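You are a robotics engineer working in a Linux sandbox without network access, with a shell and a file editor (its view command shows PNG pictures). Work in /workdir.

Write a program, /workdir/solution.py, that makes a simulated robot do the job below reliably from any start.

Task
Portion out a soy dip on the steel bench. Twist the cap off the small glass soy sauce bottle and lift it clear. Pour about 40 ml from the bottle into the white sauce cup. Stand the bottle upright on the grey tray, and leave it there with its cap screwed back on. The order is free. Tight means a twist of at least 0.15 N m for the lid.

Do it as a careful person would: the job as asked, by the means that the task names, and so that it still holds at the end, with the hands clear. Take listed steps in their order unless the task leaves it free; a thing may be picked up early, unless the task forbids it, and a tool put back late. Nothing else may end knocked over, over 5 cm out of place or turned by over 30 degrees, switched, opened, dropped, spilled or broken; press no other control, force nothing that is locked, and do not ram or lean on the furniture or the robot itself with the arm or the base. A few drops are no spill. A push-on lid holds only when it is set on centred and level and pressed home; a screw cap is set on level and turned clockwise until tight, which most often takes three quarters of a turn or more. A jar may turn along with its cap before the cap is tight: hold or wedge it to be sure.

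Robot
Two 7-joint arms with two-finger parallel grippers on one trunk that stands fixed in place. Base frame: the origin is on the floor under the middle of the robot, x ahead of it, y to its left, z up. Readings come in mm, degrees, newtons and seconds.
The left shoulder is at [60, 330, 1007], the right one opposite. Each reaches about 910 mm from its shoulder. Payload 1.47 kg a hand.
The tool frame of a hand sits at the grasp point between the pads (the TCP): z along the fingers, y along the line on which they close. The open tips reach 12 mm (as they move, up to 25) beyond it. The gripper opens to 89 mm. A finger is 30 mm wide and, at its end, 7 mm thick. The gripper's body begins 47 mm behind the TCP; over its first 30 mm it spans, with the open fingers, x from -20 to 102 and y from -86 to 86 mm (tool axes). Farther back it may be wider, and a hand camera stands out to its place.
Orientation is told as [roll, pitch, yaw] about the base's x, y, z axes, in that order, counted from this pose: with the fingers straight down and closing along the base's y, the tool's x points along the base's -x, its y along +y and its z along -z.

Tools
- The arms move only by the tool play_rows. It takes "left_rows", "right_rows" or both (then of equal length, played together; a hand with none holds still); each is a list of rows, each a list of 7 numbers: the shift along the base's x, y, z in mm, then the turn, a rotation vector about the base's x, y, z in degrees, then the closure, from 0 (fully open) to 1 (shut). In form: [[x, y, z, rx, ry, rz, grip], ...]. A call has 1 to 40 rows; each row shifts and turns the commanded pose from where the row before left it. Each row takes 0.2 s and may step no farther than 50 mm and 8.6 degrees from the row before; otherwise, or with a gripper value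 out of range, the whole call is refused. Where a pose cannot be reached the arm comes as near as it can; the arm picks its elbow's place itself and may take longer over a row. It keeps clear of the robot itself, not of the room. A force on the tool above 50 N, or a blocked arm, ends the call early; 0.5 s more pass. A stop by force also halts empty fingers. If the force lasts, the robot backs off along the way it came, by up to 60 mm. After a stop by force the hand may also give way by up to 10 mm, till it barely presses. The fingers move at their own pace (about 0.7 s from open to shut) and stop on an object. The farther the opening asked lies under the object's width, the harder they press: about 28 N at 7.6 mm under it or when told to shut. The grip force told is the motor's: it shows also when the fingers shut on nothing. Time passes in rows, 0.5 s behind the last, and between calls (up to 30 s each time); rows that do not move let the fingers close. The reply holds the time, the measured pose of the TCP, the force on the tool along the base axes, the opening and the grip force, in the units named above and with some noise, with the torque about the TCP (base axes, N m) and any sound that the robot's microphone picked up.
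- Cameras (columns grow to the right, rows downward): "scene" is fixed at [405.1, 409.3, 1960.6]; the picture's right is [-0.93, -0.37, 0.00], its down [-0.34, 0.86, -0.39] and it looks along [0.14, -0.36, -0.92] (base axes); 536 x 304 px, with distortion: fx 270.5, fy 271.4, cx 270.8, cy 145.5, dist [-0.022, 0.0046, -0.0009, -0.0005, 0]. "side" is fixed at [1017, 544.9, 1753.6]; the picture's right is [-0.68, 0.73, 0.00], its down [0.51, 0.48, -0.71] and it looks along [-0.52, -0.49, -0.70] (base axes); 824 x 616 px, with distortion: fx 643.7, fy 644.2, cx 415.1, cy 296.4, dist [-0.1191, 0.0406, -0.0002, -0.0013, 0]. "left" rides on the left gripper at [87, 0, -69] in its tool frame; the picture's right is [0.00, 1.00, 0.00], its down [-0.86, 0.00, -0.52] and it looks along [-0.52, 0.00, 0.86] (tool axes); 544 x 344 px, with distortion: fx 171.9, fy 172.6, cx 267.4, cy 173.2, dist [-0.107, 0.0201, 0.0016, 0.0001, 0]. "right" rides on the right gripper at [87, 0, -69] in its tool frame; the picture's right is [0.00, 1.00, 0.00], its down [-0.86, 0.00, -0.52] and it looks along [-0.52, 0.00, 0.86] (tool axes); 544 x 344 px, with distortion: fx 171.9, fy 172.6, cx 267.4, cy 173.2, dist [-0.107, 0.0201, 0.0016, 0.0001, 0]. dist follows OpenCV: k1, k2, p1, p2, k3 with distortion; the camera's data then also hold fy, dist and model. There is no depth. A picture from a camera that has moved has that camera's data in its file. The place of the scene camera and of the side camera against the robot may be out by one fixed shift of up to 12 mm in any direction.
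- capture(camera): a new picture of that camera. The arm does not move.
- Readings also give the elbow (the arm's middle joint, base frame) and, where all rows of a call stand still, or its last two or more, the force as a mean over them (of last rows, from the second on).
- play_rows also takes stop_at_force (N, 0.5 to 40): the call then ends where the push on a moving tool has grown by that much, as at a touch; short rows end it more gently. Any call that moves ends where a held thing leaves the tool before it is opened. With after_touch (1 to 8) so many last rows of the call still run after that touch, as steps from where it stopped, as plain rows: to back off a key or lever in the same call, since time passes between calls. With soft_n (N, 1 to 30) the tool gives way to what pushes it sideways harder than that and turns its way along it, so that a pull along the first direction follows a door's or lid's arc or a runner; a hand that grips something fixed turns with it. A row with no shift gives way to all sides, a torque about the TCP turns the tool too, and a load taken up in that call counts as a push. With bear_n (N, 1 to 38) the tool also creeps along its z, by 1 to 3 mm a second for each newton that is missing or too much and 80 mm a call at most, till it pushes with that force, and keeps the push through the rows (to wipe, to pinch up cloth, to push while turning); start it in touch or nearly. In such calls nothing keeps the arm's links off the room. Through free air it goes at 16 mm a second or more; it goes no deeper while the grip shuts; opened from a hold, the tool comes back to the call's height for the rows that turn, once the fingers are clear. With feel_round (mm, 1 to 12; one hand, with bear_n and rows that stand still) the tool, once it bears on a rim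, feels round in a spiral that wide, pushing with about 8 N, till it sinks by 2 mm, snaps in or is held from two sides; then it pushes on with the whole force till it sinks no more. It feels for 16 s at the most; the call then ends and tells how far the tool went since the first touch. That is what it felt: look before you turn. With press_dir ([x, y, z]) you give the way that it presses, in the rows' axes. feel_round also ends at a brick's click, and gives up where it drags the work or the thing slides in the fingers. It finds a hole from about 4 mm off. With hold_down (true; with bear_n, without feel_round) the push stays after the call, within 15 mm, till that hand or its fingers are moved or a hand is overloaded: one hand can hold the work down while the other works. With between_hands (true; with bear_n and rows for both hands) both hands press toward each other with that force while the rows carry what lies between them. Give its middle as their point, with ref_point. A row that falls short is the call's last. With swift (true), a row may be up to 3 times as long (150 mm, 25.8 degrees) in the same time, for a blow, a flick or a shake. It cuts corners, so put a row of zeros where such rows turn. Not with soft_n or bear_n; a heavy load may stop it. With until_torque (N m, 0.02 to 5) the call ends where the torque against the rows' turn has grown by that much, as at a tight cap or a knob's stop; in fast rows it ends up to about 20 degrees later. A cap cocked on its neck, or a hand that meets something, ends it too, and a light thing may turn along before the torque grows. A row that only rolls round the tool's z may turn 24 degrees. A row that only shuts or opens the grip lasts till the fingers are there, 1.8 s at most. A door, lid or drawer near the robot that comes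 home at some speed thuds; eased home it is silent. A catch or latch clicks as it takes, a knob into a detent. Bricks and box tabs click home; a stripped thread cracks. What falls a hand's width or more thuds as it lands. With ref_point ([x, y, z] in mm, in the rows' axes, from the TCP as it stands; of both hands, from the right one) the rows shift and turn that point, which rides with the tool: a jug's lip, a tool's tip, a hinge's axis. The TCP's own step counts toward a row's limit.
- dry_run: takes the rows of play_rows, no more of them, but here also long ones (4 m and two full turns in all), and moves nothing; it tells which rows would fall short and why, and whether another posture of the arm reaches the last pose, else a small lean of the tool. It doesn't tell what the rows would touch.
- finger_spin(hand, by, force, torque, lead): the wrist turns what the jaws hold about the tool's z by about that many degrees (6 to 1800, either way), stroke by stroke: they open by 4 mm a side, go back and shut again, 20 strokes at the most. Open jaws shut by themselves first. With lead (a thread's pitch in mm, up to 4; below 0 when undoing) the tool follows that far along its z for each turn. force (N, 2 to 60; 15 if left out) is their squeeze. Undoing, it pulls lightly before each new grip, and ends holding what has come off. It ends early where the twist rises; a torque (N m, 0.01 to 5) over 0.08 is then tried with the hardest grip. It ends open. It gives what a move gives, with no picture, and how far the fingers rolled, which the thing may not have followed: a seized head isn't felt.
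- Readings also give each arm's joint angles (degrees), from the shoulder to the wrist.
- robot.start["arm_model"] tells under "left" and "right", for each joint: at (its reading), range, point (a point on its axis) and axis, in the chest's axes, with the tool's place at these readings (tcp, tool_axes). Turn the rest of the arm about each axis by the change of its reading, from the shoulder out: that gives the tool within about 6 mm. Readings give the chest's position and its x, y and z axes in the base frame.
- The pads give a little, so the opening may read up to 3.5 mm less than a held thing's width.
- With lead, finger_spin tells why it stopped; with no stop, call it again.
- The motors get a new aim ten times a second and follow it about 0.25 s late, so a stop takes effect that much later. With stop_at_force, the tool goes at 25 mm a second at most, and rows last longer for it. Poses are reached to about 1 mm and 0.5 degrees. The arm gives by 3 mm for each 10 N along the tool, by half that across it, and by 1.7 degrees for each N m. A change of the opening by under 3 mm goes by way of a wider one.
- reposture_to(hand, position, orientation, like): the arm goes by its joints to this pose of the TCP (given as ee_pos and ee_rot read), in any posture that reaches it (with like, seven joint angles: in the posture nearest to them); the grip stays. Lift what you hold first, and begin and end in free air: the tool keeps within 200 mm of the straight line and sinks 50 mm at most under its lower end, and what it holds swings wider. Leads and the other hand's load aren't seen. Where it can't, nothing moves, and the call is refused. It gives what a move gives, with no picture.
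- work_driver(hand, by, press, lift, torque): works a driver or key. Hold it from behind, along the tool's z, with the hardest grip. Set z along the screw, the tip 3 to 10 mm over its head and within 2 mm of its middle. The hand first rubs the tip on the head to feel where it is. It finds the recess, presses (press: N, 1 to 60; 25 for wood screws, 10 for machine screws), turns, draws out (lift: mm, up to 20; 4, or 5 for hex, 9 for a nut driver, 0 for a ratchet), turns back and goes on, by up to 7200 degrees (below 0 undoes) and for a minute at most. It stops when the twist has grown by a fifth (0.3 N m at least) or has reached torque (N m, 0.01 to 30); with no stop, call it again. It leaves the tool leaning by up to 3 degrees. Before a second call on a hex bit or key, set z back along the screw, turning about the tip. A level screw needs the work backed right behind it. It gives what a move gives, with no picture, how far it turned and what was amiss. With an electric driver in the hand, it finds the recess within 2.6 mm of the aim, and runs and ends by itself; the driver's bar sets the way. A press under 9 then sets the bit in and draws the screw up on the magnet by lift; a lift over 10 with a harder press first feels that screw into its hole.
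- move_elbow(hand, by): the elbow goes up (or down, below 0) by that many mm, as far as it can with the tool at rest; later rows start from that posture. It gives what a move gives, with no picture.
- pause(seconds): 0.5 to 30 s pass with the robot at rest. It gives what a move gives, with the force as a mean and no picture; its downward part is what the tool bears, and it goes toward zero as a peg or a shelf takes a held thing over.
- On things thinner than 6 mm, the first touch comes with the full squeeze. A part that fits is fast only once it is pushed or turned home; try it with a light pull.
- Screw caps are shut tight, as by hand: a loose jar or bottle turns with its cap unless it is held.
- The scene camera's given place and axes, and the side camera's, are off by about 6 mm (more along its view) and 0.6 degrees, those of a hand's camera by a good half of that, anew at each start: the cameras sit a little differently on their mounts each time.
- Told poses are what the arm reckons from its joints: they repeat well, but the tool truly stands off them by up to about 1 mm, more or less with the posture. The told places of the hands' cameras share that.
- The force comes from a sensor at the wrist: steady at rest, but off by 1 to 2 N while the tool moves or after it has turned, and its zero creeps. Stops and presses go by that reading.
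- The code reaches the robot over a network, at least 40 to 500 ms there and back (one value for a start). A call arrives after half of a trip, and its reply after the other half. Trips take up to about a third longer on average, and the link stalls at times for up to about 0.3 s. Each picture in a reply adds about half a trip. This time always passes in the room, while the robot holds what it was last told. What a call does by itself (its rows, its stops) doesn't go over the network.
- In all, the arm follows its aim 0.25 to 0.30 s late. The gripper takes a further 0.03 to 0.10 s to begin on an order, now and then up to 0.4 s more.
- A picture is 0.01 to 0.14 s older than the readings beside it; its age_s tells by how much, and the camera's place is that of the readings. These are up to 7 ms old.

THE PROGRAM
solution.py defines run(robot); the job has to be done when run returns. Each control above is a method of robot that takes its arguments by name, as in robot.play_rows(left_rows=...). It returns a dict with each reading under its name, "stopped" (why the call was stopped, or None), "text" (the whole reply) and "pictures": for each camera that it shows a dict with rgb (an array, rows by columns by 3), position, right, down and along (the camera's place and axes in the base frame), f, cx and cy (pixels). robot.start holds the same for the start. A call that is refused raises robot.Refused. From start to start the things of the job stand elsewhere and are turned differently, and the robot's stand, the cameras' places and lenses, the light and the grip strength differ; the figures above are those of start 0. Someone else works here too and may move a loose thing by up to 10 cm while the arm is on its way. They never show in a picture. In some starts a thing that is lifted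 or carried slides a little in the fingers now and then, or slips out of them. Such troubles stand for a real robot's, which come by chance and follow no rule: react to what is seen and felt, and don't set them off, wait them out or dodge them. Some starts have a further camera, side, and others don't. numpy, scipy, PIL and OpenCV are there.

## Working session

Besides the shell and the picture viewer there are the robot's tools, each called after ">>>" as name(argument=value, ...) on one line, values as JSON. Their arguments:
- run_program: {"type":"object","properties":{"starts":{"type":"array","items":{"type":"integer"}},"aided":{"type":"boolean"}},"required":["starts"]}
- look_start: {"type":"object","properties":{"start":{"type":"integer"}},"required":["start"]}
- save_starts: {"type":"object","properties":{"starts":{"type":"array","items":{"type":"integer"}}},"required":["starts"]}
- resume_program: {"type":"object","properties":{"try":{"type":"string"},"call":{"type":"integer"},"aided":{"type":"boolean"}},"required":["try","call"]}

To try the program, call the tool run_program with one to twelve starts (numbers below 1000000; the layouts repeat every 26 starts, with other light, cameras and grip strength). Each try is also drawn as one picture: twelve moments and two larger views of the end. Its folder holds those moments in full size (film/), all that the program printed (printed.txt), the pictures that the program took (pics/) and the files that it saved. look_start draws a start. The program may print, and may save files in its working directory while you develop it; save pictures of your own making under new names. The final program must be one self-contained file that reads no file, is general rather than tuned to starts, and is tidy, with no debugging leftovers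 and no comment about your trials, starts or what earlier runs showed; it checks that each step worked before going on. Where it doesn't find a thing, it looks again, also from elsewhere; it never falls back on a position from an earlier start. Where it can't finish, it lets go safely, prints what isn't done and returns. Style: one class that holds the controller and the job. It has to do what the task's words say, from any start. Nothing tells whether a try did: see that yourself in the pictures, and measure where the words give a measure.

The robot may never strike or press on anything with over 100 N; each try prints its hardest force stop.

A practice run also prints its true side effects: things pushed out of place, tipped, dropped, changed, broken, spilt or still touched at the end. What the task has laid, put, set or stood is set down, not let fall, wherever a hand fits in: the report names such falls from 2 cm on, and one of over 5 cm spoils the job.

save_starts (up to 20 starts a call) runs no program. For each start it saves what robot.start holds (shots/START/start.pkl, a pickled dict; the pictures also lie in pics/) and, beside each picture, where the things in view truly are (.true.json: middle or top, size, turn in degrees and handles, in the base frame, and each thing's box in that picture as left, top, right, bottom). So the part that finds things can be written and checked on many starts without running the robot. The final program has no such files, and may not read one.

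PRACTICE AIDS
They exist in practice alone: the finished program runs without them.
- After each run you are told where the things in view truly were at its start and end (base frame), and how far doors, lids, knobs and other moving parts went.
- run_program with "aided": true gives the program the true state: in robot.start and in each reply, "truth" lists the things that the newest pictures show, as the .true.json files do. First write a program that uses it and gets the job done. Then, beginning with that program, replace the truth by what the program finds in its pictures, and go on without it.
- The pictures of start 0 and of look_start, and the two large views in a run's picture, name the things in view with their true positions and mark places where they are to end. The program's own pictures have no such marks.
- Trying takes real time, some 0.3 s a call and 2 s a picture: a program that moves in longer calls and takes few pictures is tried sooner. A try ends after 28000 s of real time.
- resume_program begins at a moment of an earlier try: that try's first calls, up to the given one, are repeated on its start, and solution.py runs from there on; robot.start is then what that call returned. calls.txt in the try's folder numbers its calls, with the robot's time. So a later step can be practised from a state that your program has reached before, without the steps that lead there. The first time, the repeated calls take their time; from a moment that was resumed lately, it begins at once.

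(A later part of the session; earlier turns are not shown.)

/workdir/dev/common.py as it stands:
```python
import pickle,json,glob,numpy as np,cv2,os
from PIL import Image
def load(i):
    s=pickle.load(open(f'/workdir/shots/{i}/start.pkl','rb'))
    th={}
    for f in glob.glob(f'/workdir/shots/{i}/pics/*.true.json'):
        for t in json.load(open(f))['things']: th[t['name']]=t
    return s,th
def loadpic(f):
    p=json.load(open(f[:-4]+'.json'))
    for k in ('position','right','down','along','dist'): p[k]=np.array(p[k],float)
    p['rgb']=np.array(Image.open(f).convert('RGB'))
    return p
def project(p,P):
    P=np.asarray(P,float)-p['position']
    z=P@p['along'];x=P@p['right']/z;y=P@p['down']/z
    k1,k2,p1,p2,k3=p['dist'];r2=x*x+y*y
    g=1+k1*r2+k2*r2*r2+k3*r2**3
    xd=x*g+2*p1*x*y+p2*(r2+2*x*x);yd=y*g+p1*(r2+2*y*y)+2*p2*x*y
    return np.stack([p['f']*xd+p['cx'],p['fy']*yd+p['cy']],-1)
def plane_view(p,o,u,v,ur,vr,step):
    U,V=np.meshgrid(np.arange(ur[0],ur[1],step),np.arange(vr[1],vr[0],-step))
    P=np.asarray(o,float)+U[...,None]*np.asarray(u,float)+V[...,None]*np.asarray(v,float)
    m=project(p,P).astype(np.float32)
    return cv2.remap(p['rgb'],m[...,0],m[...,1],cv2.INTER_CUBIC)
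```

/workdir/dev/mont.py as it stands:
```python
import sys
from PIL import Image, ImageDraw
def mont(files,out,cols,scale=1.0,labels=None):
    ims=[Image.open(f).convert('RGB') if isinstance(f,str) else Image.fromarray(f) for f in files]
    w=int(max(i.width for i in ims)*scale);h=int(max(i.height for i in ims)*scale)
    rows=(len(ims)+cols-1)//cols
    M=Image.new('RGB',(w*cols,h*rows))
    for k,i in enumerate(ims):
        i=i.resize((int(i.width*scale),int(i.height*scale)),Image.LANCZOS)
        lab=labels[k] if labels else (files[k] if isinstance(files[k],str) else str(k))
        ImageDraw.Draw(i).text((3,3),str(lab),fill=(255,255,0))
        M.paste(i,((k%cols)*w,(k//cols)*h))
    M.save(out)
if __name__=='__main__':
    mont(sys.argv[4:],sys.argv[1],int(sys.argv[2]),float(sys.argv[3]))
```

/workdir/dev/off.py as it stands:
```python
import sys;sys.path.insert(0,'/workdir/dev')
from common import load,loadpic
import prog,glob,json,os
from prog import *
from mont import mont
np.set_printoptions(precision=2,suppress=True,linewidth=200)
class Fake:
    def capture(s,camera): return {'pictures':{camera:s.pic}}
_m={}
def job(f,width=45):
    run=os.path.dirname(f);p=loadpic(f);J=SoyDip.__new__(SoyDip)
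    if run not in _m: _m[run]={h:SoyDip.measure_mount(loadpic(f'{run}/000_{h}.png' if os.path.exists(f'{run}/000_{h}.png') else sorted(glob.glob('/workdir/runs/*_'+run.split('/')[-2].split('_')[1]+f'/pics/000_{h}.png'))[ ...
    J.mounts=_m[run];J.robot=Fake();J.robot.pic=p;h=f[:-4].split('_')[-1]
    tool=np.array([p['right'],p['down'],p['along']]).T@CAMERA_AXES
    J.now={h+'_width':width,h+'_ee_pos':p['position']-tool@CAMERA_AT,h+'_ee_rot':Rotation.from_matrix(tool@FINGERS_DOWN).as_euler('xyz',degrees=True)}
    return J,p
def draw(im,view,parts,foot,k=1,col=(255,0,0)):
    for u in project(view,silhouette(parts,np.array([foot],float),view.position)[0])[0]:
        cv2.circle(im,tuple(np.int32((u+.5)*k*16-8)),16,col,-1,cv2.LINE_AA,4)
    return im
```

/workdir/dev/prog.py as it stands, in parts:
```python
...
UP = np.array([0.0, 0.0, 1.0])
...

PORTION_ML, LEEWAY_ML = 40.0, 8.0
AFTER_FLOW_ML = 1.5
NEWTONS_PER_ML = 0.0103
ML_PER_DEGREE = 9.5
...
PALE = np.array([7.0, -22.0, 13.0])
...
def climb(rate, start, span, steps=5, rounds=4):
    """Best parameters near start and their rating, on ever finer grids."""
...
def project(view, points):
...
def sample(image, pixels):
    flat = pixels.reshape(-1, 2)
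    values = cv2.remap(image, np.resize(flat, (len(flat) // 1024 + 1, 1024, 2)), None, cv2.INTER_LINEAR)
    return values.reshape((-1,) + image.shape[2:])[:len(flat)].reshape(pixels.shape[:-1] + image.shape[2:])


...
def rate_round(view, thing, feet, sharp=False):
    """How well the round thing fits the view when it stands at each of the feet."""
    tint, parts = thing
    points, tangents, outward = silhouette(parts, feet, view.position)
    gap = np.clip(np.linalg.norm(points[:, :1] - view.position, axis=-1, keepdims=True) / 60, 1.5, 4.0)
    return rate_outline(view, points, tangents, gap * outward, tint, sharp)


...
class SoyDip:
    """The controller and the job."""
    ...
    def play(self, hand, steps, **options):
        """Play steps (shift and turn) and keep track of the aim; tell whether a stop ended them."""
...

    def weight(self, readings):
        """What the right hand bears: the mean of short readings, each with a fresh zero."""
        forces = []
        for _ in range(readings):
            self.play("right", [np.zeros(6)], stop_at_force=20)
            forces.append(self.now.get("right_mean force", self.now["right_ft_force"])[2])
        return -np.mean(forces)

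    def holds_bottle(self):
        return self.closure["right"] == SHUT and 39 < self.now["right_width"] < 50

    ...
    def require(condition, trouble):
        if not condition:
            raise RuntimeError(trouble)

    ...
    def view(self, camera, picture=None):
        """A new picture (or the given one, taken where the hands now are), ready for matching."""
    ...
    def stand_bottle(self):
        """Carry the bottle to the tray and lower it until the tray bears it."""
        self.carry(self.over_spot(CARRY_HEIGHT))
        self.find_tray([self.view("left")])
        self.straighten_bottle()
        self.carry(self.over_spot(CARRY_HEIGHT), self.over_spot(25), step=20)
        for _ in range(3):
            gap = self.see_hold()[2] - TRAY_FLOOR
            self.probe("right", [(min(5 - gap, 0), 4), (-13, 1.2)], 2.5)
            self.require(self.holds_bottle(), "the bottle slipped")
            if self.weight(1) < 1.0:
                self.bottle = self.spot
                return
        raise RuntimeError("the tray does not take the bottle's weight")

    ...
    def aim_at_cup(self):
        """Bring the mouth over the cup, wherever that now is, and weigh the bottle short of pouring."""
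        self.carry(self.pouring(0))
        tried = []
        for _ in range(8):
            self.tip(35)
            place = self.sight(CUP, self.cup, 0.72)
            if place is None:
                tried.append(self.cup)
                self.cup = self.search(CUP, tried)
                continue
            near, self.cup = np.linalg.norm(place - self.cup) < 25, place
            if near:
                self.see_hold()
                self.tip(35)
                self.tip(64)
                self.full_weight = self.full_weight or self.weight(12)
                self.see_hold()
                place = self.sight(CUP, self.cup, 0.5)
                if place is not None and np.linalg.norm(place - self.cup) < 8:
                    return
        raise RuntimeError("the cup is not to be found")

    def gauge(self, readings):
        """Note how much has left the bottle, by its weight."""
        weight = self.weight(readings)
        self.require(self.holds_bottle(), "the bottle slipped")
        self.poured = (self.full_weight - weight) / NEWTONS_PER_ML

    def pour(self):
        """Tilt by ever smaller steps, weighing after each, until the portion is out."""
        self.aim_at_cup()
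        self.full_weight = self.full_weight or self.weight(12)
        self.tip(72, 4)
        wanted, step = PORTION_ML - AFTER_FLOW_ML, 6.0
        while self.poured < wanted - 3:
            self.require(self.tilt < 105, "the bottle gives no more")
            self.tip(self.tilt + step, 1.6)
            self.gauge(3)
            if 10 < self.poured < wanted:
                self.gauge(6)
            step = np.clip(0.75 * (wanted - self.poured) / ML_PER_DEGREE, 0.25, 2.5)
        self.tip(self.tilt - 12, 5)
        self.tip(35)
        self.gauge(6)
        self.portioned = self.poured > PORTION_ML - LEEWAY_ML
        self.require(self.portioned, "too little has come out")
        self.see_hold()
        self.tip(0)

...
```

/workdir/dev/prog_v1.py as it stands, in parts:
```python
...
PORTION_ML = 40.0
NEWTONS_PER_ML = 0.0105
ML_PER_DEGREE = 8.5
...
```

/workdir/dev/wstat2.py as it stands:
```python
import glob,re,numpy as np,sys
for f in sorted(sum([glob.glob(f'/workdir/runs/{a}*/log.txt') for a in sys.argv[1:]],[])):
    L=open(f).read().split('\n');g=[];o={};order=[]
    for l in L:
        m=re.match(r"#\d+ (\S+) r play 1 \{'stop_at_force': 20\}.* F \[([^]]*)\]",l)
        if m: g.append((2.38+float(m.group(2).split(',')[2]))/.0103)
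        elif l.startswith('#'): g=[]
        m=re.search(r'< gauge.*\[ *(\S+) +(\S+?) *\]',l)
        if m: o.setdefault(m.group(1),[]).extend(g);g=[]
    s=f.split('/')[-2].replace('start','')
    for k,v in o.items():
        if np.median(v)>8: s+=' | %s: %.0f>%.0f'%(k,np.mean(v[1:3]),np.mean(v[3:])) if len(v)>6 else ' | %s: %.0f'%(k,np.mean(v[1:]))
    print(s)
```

```bash
cd /workdir && cp dev/prog.py solution.py && cat > dev/cal7.py <<'E'
from off import *
import pickle
from scipy.optimize import least_squares
D=pickle.load(open('/workdir/runs/026_start53/cal.pkl','rb'))
J=SoyDip.__new__(SoyDip);J.mounts={'right':D['mount']};J.now={'right_width':9}
rows=[];c0=np.array([637.,-120,940])
a=np.linspace(0,2*np.pi,120,endpoint=False);rad=np.stack([np.cos(a),np.sin(a),0*a],-1)
for run,r0,z0 in(('027',37,39.5),('028',35,22)):
    out=[];obs=[]
    for tag,p in pickle.load(open(f'/workdir/runs/{run}_start53/cal.pkl','rb')):
        v=J.view('right',p);c,_=climb(lambda at:rate_round(v,(PALE,[("far",40.6,47.5,30),("near",40.6,46.8,30)]),at,True),c0,[4,4,0],17)
        im=cv2.GaussianBlur(np.float32(p['rgb']),(0,0),.6);G=im[...,1]-im[...,2]*.8;cam=v.position-c
        t=np.arange(-5,5,.05);pts=c+rad[:,None]*(r0+t[:,None]*.6)+(z0+t[:,None]*.6)*UP
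        s=sample(G,project(v,pts));d=s[:,20:]-s[:,:-20];P=pts[np.arange(120),d.argmax(1)+10]-c
        Q=cam+(P-cam)*((48-cam[2])/(P[:,2:]-cam[2]));ok=np.hypot(Q[:,0],Q[:,1])<35.5
        Q0=cam+(rad*r0+z0*UP-cam)*((48-cam[2])/(z0-cam[2]));ok&=np.hypot(Q0[:,0],Q0[:,1])<35.5
        obs.append((cam,P[ok]));u=np.int32(project(v,np.array([c+38*UP]))[0])-125
        pic=cv2.resize(cv2.getRectSubPix(p['rgb'],(251,251),(float(u[0]+125),float(u[1]+125))),None,fx=2,fy=2,interpolation=cv2.INTER_CUBIC)
        for q in project(v,c+P[ok][::2]): cv2.circle(pic,tuple(np.int32((q-u)*2+1)),1,(255,0,0),-1)
        for q in project(v,c+rad[::3]*40.6+47.2*UP): cv2.circle(pic,tuple(np.int32((q-u)*2+1)),1,(255,255,0),-1)
        out.append(pic);print(tag,c,cam)
    def res(x,O): return np.concatenate([np.linalg.norm((cam+(P-cam)*((x[1]-cam[2])/(P[:,2:]-cam[2])))[:,:2],axis=1)-x[0] for cam,P in O])
    for O in(obs,obs[:2],obs[::2]): print(run,least_squares(res,[r0,z0],loss='cauchy',f_scale=.3,args=(O,)).x)
    rows.append(np.hstack(out))
cv2.imwrite('/workdir/v/lev3.png',np.vstack(rows)[...,::-1])
E
python3 dev/cal7.py
```

```text
top [ 637.5  -120.69  940.  ] [ -3.17   0.89 121.56]
side [ 637.58 -120.93  940.  ] [  1.75 -74.33 123.  ]
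side [ 637.73 -120.65  940.  ] [  1.81 -74.51  98.5 ]
027 [36.66 39.96]
027 [36.55 40.03]
027 [36.54 40.06]
top [ 637.21 -121.11  940.  ] [ -2.97  -0.46 122.65]
side [ 637.57 -121.07  940.  ] [  1.89 -75.39 123.3 ]
side [ 637.69 -120.81  940.  ] [  1.86 -75.45  98.6 ]
028 [34.79 21.81]
028 [33.31 23.43]
028 [33.38 23.16]
```

View /workdir/v/lev3.png

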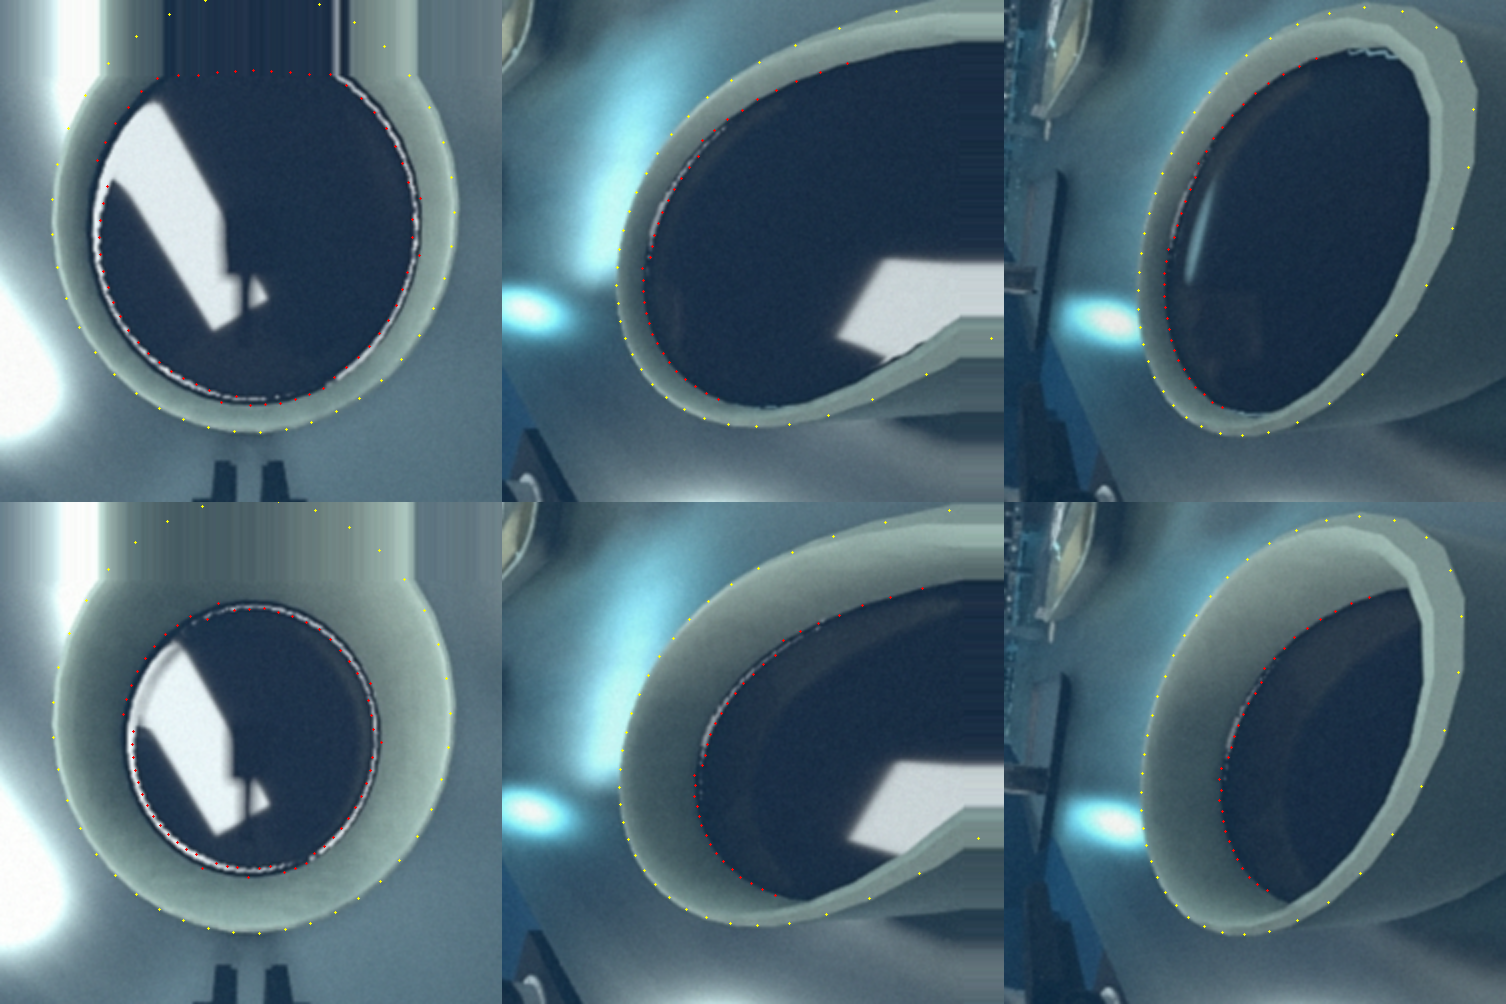

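```bash
cd /workdir && python3 - <<'E'
p='dev/prog.py';s=open(p).read()
def rep(a,b,n=1):
    global s
    assert s.count(a)==n,(a,s.count(a));s=s.replace(a,b)
rep('''    def weight(self, readings):
        """What the right hand bears: the mean of short readings, each with a fresh zero."""
        forces = []
        for _ in range(readings):
            self.play("right", [np.zeros(6)], stop_at_force=20)
            forces.append(self.now.get("right_mean force", self.now["right_ft_force"])[2])
        return -np.mean(forces)
''','''    def load(self):
        """The force that the right hand bears, in one short reading with a fresh zero."""
        self.play("right", [np.zeros(6)], stop_at_force=20)
        return -np.array(self.now.get("right_mean force", self.now["right_ft_force"]))

    def weigh(self, error_ml):
        """The bottle's weight: the mean of as many settled readings as their scatter calls for."""
        loads = [self.load() for _ in range(4)][1:]
        error = error_ml * NEWTONS_PER_ML
        while len(loads) < 24 and np.var(loads, axis=0, ddof=1).mean() > len(loads) * error ** 2:
            loads.append(self.load())
        self.require(self.holds_bottle(), "the bottle slipped")
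        return np.mean(loads, axis=0)[2]
''')
rep('self.weight(1)','self.load()[2]',2)
rep('self.weight(12)','self.weigh(0.6)',2)
rep('''    def gauge(self, readings):
        """Note how much has left the bottle, by its weight."""
        weight = self.weight(readings)
        self.require(self.holds_bottle(), "the bottle slipped")
        self.poured = (self.full_weight - weight) / NEWTONS_PER_ML
''','''    def gauge(self, error_ml):
        """Note how much has left the bottle, by its weight."""
        self.poured = (self.full_weight - self.weigh(error_ml)) / NEWTONS_PER_ML
''')
rep('''        while self.poured < wanted - 3:''','''        while self.poured < wanted - 1.5:''')
rep('''            self.gauge(3)
            if 10 < self.poured < wanted:
                self.gauge(6)
            step = np.clip(0.75 * (wanted - self.poured) / ML_PER_DEGREE, 0.25, 2.5)''','''            self.gauge(3)
            if 10 < self.poured < PORTION_ML:
                self.gauge(np.interp(self.poured, [20, 32], [1.6, 0.9]))
            step = np.clip(0.8 * (wanted - self.poured) / ML_PER_DEGREE, 0.2, 2.5)''')
rep('''        self.gauge(6)
''','''        self.gauge(0.9)
''')
rep('NEWTONS_PER_ML = 0.0103','NEWTONS_PER_ML = 0.0105')
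rep('PORTION_ML, LEEWAY_ML = 40.0, 8.0','PORTION_ML, LEEWAY_ML = 40.0, 6.0')
open(p,'w').write(s)
E
cat > dev/longweigh.py <<'E'

_pour=SoyDip.pour
def _p(s):
    _pour(s);L=[s.load()[2] for _ in range(41)][1:];print('zero %.3f true %.1f ml +-%.1f'%(s.full_weight,(2.38-np.mean(L))/.0105,np.std(L)/6.3/.0105))
SoyDip.pour=_p
E
cat dev/prog.py dev/wrap.py dev/longweigh.py > solution.py; python3 -m pyflakes dev/prog.py; python3 -c "import solution"
```

```text
python3.13: No module named pyflakes
```

>>> run_program(starts=[54,57,58,52,9,16,30,38], aided=true)

```text
start 54: the program ran to its end; ended at 248 s after 236 calls; force stops 0; side effects: none; picture: runs/029_start54/film.png
truly, at the start (base frame, mm): soy sauce bottle middle [795.0, -56.0, 1031.0], turned 20.0 degrees; sauce cup middle [667.0, -235.0, 964.0], turned -104.0 degrees; service tray middle [673.0, 431.0, 950.0], turned 90.0 degrees
truly, at the end (base frame, mm): soy sauce bottle middle [610.0, 305.0, 1035.0], turned 30.0 degrees; sauce cup middle [667.0, -235.0, 964.0], turned -104.0 degrees; service tray middle [673.0, 431.0, 950.0], turned 90.0 degrees; lid middle [610.0, 305.0, 1121.0], turned 85.0 degrees; dish lid middle [875.0, 270.0, 987.0], turned -92.0 degrees; firm tofu block middle [875.0, 270.0, 957.0], turned -92.0 degrees; long dish middle [875.0, 270.0, 958.0], turned -92.0 degrees
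truly, parts that move: ultraviolet cabinet start key slides from 0 (shut) to 3 (open) mm: -0 at the start, -0 to -0 on the way, -0 at the end
zero 2.381 true 42.9 ml +-0.7
Done: about 44 ml poured; the bottle stands capped on the tray.

start 57: the program ran to its end; ended at 312 s after 289 calls; force stops 0; side effects: none; picture: runs/029_start57/film.png
truly, at the start (base frame, mm): soy sauce bottle middle [807.0, 118.0, 1031.0], turned -70.0 degrees; sauce cup middle [686.0, -153.0, 964.0], turned -171.0 degrees; service tray middle [676.0, 352.0, 950.0], turned -90.0 degrees; lid middle [807.0, 118.0, 1117.0], turned -70.0 degrees
truly, at the end (base frame, mm): soy sauce bottle middle [611.0, 311.0, 1035.0], turned -66.0 degrees; sauce cup middle [686.0, -153.0, 964.0], turned -171.0 degrees; service tray middle [676.0, 352.0, 950.0], turned -90.0 degrees; lid middle [611.0, 311.0, 1121.0], turned -4.0 degrees; dish lid middle [875.0, 320.0, 987.0], turned -92.0 degrees; firm tofu block middle [875.0, 320.0, 957.0], turned -92.0 degrees; long dish middle [875.0, 320.0, 958.0], turned -92.0 degrees
truly, parts that move: ultraviolet cabinet door turns from 0 (shut) to 110 (open) degrees: 0 at the start, 0 to 0 on the way, 0 at the end; kitchen scale tare button slides from 0 (shut) to 2 (open) mm: -0 at the start, -0 to -0 on the way, -0 at the end; food dial turns from -100 (shut) to 100 (open) degrees: -60 at the start, -60 to -60 on the way, -60 at the end
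Trouble: the bottle slipped.
zero 2.382 true 43.0 ml +-0.6
Done: about 42 ml poured; the bottle stands capped on the tray.

start 58: the program ran to its end; ended at 262 s after 210 calls; force stops 0; side effects: none; picture: runs/029_start58/film.png
truly, at the start (base frame, mm): soy sauce bottle middle [612.0, -172.0, 1031.0], turned 39.0 degrees; sauce cup middle [698.0, -288.0, 964.0], turned 82.0 degrees; service tray middle [676.0, 302.0, 950.0], turned -90.0 degrees; lid middle [612.0, -172.0, 1117.0], turned 39.0 degrees
truly, at the end (base frame, mm): soy sauce bottle middle [608.0, 298.0, 1035.0], turned 53.0 degrees; sauce cup middle [698.0, -288.0, 964.0], turned 82.0 degrees; service tray middle [676.0, 302.0, 950.0], turned -90.0 degrees; lid middle [608.0, 298.0, 1121.0], turned 101.0 degrees; dish lid middle [875.0, 270.0, 987.0], turned -92.0 degrees; firm tofu block middle [875.0, 270.0, 957.0], turned -92.0 degrees; long dish middle [875.0, 270.0, 958.0], turned -92.0 degrees
zero 2.383 true 40.9 ml +-0.2
Done: about 41 ml poured; the bottle stands capped on the tray.

start 52: the program ran to its end; ended at 253 s after 192 calls; force stops 0; side effects: none; picture: runs/029_start52/film.png
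truly, at the start (base frame, mm): soy sauce bottle middle [577.0, 53.0, 1031.0], turned 80.0 degrees; sauce cup middle [633.0, -220.0, 964.0], turned -4.0 degrees; service tray middle [676.0, 302.0, 950.0], turned -90.0 degrees; lid middle [577.0, 53.0, 1117.0], turned 80.0 degrees
truly, at the end (base frame, mm): soy sauce bottle middle [607.0, 298.0, 1035.0], turned 70.0 degrees; sauce cup middle [633.0, -220.0, 964.0], turned -4.0 degrees; service tray middle [676.0, 302.0, 950.0], turned -90.0 degrees; lid middle [607.0, 298.0, 1121.0], turned 125.0 degrees; dish lid middle [875.0, 270.0, 987.0], turned -92.0 degrees; firm tofu block middle [875.0, 270.0, 957.0], turned -92.0 degrees; long dish middle [875.0, 270.0, 958.0], turned -92.0 degrees
zero 2.370 true 40.6 ml +-0.3
Done: about 39 ml poured; the bottle stands capped on the tray.

start 9: the program ran to its end; ended at 333 s after 331 calls; force stops 0; side effects: none; picture: runs/029_start9/film.png
truly, at the start (base frame, mm): soy sauce bottle middle [797.0, -4.0, 1031.0], turned -11.0 degrees; sauce cup middle [672.0, -296.0, 964.0], turned -121.0 degrees; service tray middle [653.0, 246.0, 950.0], turned 94.0 degrees
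truly, at the end (base frame, mm): soy sauce bottle middle [607.0, 267.0, 1035.0], turned -7.0 degrees; sauce cup middle [672.0, -296.0, 964.0], turned -121.0 degrees; service tray middle [653.0, 246.0, 950.0], turned 94.0 degrees; lid middle [607.0, 267.0, 1121.0], turned 47.0 degrees; dish lid middle [875.0, 270.0, 987.0], turned -92.0 degrees; firm tofu block middle [875.0, 270.0, 957.0], turned -92.0 degrees; long dish middle [875.0, 270.0, 958.0], turned -92.0 degrees
Trouble: the bottle slipped.
Trouble: the bottle slipped.
zero 2.376 true 40.6 ml +-0.7
Done: about 40 ml poured; the bottle stands capped on the tray.

start 16: the program ran to its end; ended at 276 s after 267 calls; force stops 0; side effects: none; picture: runs/029_start16/film.png
truly, at the start (base frame, mm): soy sauce bottle middle [747.0, -45.0, 1031.0], turned 65.0 degrees; sauce cup middle [605.0, -439.0, 964.0], turned -74.0 degrees; service tray middle [676.0, 252.0, 950.0], turned -90.0 degrees; lid middle [747.0, -45.0, 1117.0], turned 65.0 degrees
truly, at the end (base frame, mm): soy sauce bottle middle [609.0, 275.0, 1035.0], turned 82.0 degrees; sauce cup middle [605.0, -439.0, 964.0], turned -74.0 degrees; service tray middle [676.0, 252.0, 950.0], turned -90.0 degrees; lid middle [609.0, 275.0, 1121.0], turned 121.0 degrees; dish lid middle [875.0, 220.0, 987.0], turned -92.0 degrees; firm tofu block middle [875.0, 220.0, 957.0], turned -92.0 degrees; long dish middle [875.0, 220.0, 958.0], turned -92.0 degrees
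zero 2.379 true 38.8 ml +-0.6
Done: about 39 ml poured; the bottle stands capped on the tray.

start 30: the program ran to its end; ended at 290 s after 278 calls; force stops 0; side effects: none; picture: runs/029_start30/film.png
truly, at the start (base frame, mm): soy sauce bottle middle [652.0, 14.0, 1031.0], turned -158.0 degrees; sauce cup middle [700.0, -140.0, 964.0], turned 83.0 degrees; service tray middle [676.0, 252.0, 950.0], turned -90.0 degrees; lid middle [652.0, 14.0, 1117.0], turned -158.0 degrees
truly, at the end (base frame, mm): soy sauce bottle middle [612.0, 280.0, 1035.0], turned -158.0 degrees; sauce cup middle [700.0, -140.0, 964.0], turned 83.0 degrees; service tray middle [676.0, 252.0, 950.0], turned -90.0 degrees; lid middle [612.0, 280.0, 1121.0], turned -103.0 degrees; dish lid middle [875.0, 220.0, 987.0], turned -92.0 degrees; firm tofu block middle [875.0, 220.0, 957.0], turned -92.0 degrees; long dish middle [875.0, 220.0, 958.0], turned -92.0 degrees
Trouble: the bottle slipped.
Trouble: the bottle slipped.
zero 2.380 true 43.4 ml +-0.7
Done: about 43 ml poured; the bottle stands capped on the tray.

start 38: the program ran to its end; ended at 221 s after 223 calls; force stops 0; side effects: none; picture: runs/029_start38/film.png
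truly, at the start (base frame, mm): soy sauce bottle middle [677.0, -83.0, 1031.0], turned -163.0 degrees; sauce cup middle [658.0, -344.0, 964.0], turned 145.0 degrees; service tray middle [662.0, 293.0, 950.0], turned 90.0 degrees; lid middle [677.0, -83.0, 1117.0], turned -163.0 degrees
truly, at the end (base frame, mm): soy sauce bottle middle [609.0, 287.0, 1035.0], turned -159.0 degrees; sauce cup middle [658.0, -344.0, 964.0], turned 145.0 degrees; service tray middle [662.0, 293.0, 950.0], turned 90.0 degrees; lid middle [609.0, 287.0, 1121.0], turned -104.0 degrees; dish lid middle [875.0, 220.0, 987.0], turned -92.0 degrees; firm tofu block middle [875.0, 220.0, 957.0], turned -92.0 degrees; long dish middle [875.0, 220.0, 958.0], turned -92.0 degrees
zero 2.380 true 41.3 ml +-0.5
Done: about 41 ml poured; the bottle stands capped on the tray.
```

```bash
cd /workdir && sed -i 's/\.0103/.0105/' dev/wstat2.py && python3 dev/wstat2.py 029; for s in 57 9 30; do echo == $s; grep -n -B6 -A1 '< put_down' runs/029_start$s/log.txt | sed -E 's/ q \[[^]]*\]//; s/sau\[.*//; s/lid\[[^ ]* [^ ]* [^ ]*//' | cut -c1-190; done; python3 dev/capstat.py runs/029*
```

```text
029_16 | 85.5: 24>32 | 86.: 38>36 | 86.2: 41 | 35.: 42>38
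029_30 | 85.5: 16>27 | 86.5: 34>40 | 35.: 41>43
029_38 | 85.5: 21>28 | 86.5: 32>38 | 35.: 42>41
029_52 | 85.5: 20>26 | 86.5: 36>40 | 35.: 40
029_54 | 85.5: 18>23 | 86.7: 28>40 | 35.: 47>44
029_57 | 85.5: 13>20 | 86.9: 20>35 | 87.1: 36>40 | 35.: 41>42
029_58 | 85.5: 20>28 | 86.3: 32>34 | 86.6: 40>40 | 35.: 41
029_9 | 85.5: 22>29 | 86.2: 31>36 | 86.4: 39>39 | 35.: 41>41
== 57
74-#45 62.4 l play 5  [568.5, 424.0, 1198.8] F [0.0, -0.2, 0.0] Tz -0.01 w 27.3 45.3 27.7 soy[608, 304, 1036]y-56t0 
75-  < uncap None cpu 0.2 
76-#46 64.4 r play 4  [607.5, 300.1, 1094.2] F [0.8, -0.2, 2.0] Tz 0.03 w 27.3 21.7 27.7 soy[608, 304, 1036]y-63t0 
77-#47 65.3 l play 1  [568.6, 424.0, 1198.6] F [-0.05, 0.04, 0.03] Tz 0.0 w 27.3 21.7 27.8 soy[608, 304, 1036]y-63t0 
78-#48 66.2 l play 1  [568.6, 424.0, 1198.6] F [-0.05, 0.04, 0.02] Tz 0.0 w 27.3 21.7 27.8 soy[608, 304, 1036]y-63t0 
79-#49 67.1 r play 1 {'stop_at_force': 20} [607.4, 300.2, 1094.2] F [0.53, -0.68, 2.54] Tz 0.01 w 27.3 21.7 27.6 soy[608, 304, 1036]y-63t0 
80:  < put_down None cpu 0.0 
81-#50 68.6 r play 1  [607.5, 299.6, 1092.8] F [0.04, -0.1, 0.67] Tz 0.02 w 27.3 88.7 0.1 soy[609, 304, 1035]y-63t0 
== 9
74-#45 58.7 l play 5  [566.6, 386.3, 1198.6] F [0.1, 0.0, -0.2] Tz 0.0 w 27.2 44.0 28.1 soy[606, 267, 1036]y-7t0 
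75-  < uncap None cpu 0.2 
76-#46 60.7 r play 4  [604.0, 260.6, 1093.1] F [0.4, 0.1, -0.1] Tz 0.04 w 27.2 22.1 28.2 soy[607, 268, 1037]y-5t2 
77-#47 61.5 l play 1  [566.8, 386.2, 1198.7] F [-0.15, 0.08, 0.0] Tz 0.01 w 27.2 22.1 27.9 soy[607, 268, 1037]y-5t2 
78-#48 62.3 l play 1  [566.8, 386.2, 1198.7] F [-0.14, 0.1, 0.01] Tz 0.01 w 27.2 22.1 28.1 soy[607, 268, 1037]y-5t2 
79-#49 63.2 r play 1 {'stop_at_force': 20} [604.0, 260.6, 1093.3] F [0.01, 0.07, -0.01] Tz 0.01 w 27.2 22.1 28.2 soy[607, 268, 1037]y-5t2 
80:  < put_down None cpu 0.0 
81-#50 64.6 r play 1  [603.9, 260.8, 1093.5] F [-0.2, 0.11, -0.02] Tz -0.04 w 27.2 88.8 0.0 soy[608, 272, 1035]y-6t0 
--
108-  < steady_bottle None cpu 0.2 
109-#65 81.0 r play 4  [606.0, 268.8, 1093.5] F [-0.4, 0.0, -1.9] Tz -0.06 w 27.2 31.9 27.8 soy[608, 275, 1054]y-7t1 
110-#66 81.9 l play 1  [566.8, 386.2, 1198.7] F [-0.22, 0.0, -0.17] Tz -0.01 w 27.2 31.9 28.6 soy[608, 275, 1053]y-7t1 
111-#67 82.7 l play 1  [566.8, 386.2, 1198.7] F [-0.17, 0.01, -0.18] Tz 0.0 w 27.2 31.9 28.1 soy[608, 275, 1053]y-7t1 
112-#68 83.5 r play 1 {'stop_at_force': 20} [606.0, 268.9, 1093.4] F [-0.04, 0.01, -2.4] Tz -0.02 w 27.2 31.9 27.7 soy[608, 275, 1053]y-7t1 
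113-#69 86.8 r play 40 {'stop_at_force': 1.5} [606.1, 269.1, 1075.6] F [0.4, 0.3, -0.2] Tz 0.03 w 27.2 31.9 28.4 soy[608, 275, 1036]y-7t1 
114:  < put_down None cpu 0.0 
115-#70 88.0 r play 1  [606.0, 269.2, 1075.8] F [0.23, 0.11, -0.09] Tz 0.03 w 27.2 88.8 0.0 soy[610, 276, 1035]y-7t0 
== 30
29-  < sight [652.9  12.9 940. ] cpu 0.2 
30-#14 17.3 r play 4  [651.3, 9.7, 1026.9] F [-0.1, 0.8, -0.1] Tz 0.02 w 88.8 88.8 0.1 soy[652, 14, 1031]y-158t0 
31-#15 19.0 r play 1  [651.1, 9.8, 1026.4] F [-0.04, 0.82, -0.62] Tz 0.04 w 88.8 44.7 27.4 soy[652, 14, 1031]y-158t0 
32-  < take_bottle None cpu 0.4 
33-#16 21.0 r play 4  [651.7, 9.4, 1095.7] F [-0.4, 0.5, -0.4] Tz 0.02 w 88.8 26.9 27.7 soy[653, 14, 1032]y-150t0 
34-#17 21.8 r play 1 {'stop_at_force': 20} [651.6, 9.4, 1095.7] F [-0.14, -0.17, 0.05] Tz 0.02 w 88.8 26.9 27.8 soy[653, 14, 1032]y-150t0 
35:  < put_down None cpu 0.0 
36-#18 23.3 r play 1  [651.6, 9.5, 1096.1] F [-0.22, 0.14, -0.03] Tz -0.04 w 88.8 88.8 0.1 soy[653, 14, 1031]y-150t0 
--
54-  < sight [653.   13.2 940. ] cpu 0.2 
55-#27 31.3 r play 4  [652.2, 10.3, 1027.0] F [0.0, 0.3, 0.3] Tz -0.02 w 88.8 88.8 0.1 soy[653, 14, 1031]y-150t0 
56-#28 33.2 r play 1  [651.9, 10.3, 1026.5] F [0.03, 0.26, 0.33] Tz -0.01 w 88.8 44.3 28.3 soy[653, 14, 1031]y-150t0 
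57-  < take_bottle None cpu 0.5 
58-#29 35.2 r play 4  [651.8, 9.7, 1096.0] F [0.2, -0.3, 0.2] Tz 0.02 w 88.8 26.9 28.2 soy[654, 14, 1032]y-154t1 
59-#30 36.0 r play 1 {'stop_at_force': 20} [651.8, 9.7, 1096.0] F [0.11, -0.21, 0.01] Tz 0.03 w 88.8 26.9 28.2 soy[654, 14, 1032]y-154t1 
60:  < put_down None cpu 0.0 
61-#31 37.2 r play 1  [651.6, 9.9, 1096.0] F [0.21, -0.1, -0.05] Tz 0.03 w 88.8 88.8 0.1 soy[655, 14, 1031]y-154t0 
029_start16 grip[1,0,16] Tz0.02 bturn0 inhand[2,-1,16] t0 off[1,0] feel0 Tz0.01,-0.02,0.00,0.00,0.01,0.25,0.27,0.25,0.53 bturn-1 turned272 dz86
029_start30 grip[0,0,17] Tz-0.01 bturn0 inhand[0,1,17] t0 off[0,1] feel1 Tz0.01,0.01,0.00,0.00,0.00,0.00,0.00,0.24,0.25,0.26,0.28,0.62 bturn-2 turned272 dz86
029_start38 grip[0,2,17] Tz0.00 bturn0 inhand[1,0,17] t0 off[0,2] feel1 Tz-0.01,-0.01,-0.01,-0.02,0.00,0.00,0.00,0.24,0.26,0.27,0.27,0.57 bturn-1 turned272 dz86
029_start52 grip[0,0,17] Tz-0.02 bturn0 inhand[0,0,17] t0 off[0,-1] feel0 Tz-0.01,-0.03,0.00,0.00,0.01,0.24,0.26,0.26,0.41 bturn-1 turned271 dz86
029_start54 grip[0,-1,16] Tz-0.01 bturn0 inhand[0,0,17] t0 off[-1,2] feel1 Tz0.00,-0.01,-0.01,0.00,0.00,-0.01,-0.03,0.22,0.25,0.25,0.26,0.36 bturn-4 turned271 dz86
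029_start57 grip[1,0,17] Tz-0.02 bturn0 inhand[1,0,15] t0 off[-1,0] feel0 Tz0.01,0.00,0.00,0.01,0.01,0.24,0.24,0.26,0.51 bturn-2 turned271 dz86
029_start58 grip[0,0,17] Tz-0.01 bturn0 inhand[0,0,17] t0 off[0,1] feel0 Tz0.01,-0.01,-0.01,0.01,0.01,0.22,0.25,0.26,0.25,0.46 bturn-1 turned272 dz86
029_start9 grip[1,0,17] Tz0.02 bturn0 inhand[1,0,18] t0 off[0,0] feel0 Tz0.00,-0.01,0.00,0.00,-0.01,0.21,0.22,0.26,0.26,0.33 bturn0 turned273 dz86
```

```bash
cd /workdir && sed -i 's/^AFTER_FLOW_ML = 1.5/AFTER_FLOW_ML = 2.8/' dev/prog.py && cp dev/prog.py dev/prog_v5.py && cp dev/prog.py solution.py && python3 -c "import solution" && diff dev/prog_v4.py solution.py
```

```text
33,35c33,35
< PORTION_ML, LEEWAY_ML = 40.0, 8.0
< AFTER_FLOW_ML = 1.5
< NEWTONS_PER_ML = 0.0103
---
> PORTION_ML, LEEWAY_ML = 40.0, 6.0
> AFTER_FLOW_ML = 2.8
> NEWTONS_PER_ML = 0.0105
323,329c323,335
<     def weight(self, readings):
<         """What the right hand bears: the mean of short readings, each with a fresh zero."""
<         forces = []
<         for _ in range(readings):
<             self.play("right", [np.zeros(6)], stop_at_force=20)
<             forces.append(self.now.get("right_mean force", self.now["right_ft_force"])[2])
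<         return -np.mean(forces)
---
>     def load(self):
>         """The force that the right hand bears, in one short reading with a fresh zero."""
>         self.play("right", [np.zeros(6)], stop_at_force=20)
>         return -np.array(self.now.get("right_mean force", self.now["right_ft_force"]))
> 
>     def weigh(self, error_ml):
>         """The bottle's weight: the mean of as many settled readings as their scatter calls for."""
>         loads = [self.load() for _ in range(4)][1:]
>         error = error_ml * NEWTONS_PER_ML
>         while len(loads) < 24 and np.var(loads, axis=0, ddof=1).mean() > len(loads) * error ** 2:
>             loads.append(self.load())
>         self.require(self.holds_bottle(), "the bottle slipped")
>         return np.mean(loads, axis=0)[2]
551c557
<             if self.weight(1) < 1.0:
---
>             if self.load()[2] < 1.0:
694c700
<                 self.full_weight = self.full_weight or self.weight(12)
---
>                 self.full_weight = self.full_weight or self.weigh(0.6)
701c707
<     def gauge(self, readings):
---
>     def gauge(self, error_ml):
703,705c709
<         weight = self.weight(readings)
<         self.require(self.holds_bottle(), "the bottle slipped")
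<         self.poured = (self.full_weight - weight) / NEWTONS_PER_ML
---
>         self.poured = (self.full_weight - self.weigh(error_ml)) / NEWTONS_PER_ML
710c714
<         self.full_weight = self.full_weight or self.weight(12)
---
>         self.full_weight = self.full_weight or self.weigh(0.6)
713c717
<         while self.poured < wanted - 3:
---
>         while self.poured < wanted - 1.5:
717,719c721,723
<             if 10 < self.poured < wanted:
<                 self.gauge(6)
<             step = np.clip(0.75 * (wanted - self.poured) / ML_PER_DEGREE, 0.25, 2.5)
---
>             if 10 < self.poured < PORTION_ML:
>                 self.gauge(np.interp(self.poured, [20, 32], [1.6, 0.9]))
>             step = np.clip(0.8 * (wanted - self.poured) / ML_PER_DEGREE, 0.2, 2.5)
722c726
<         self.gauge(6)
---
>         self.gauge(0.9)
757c761
<         if self.weight(1) > 1.0:
---
>         if self.load()[2] > 1.0:
```

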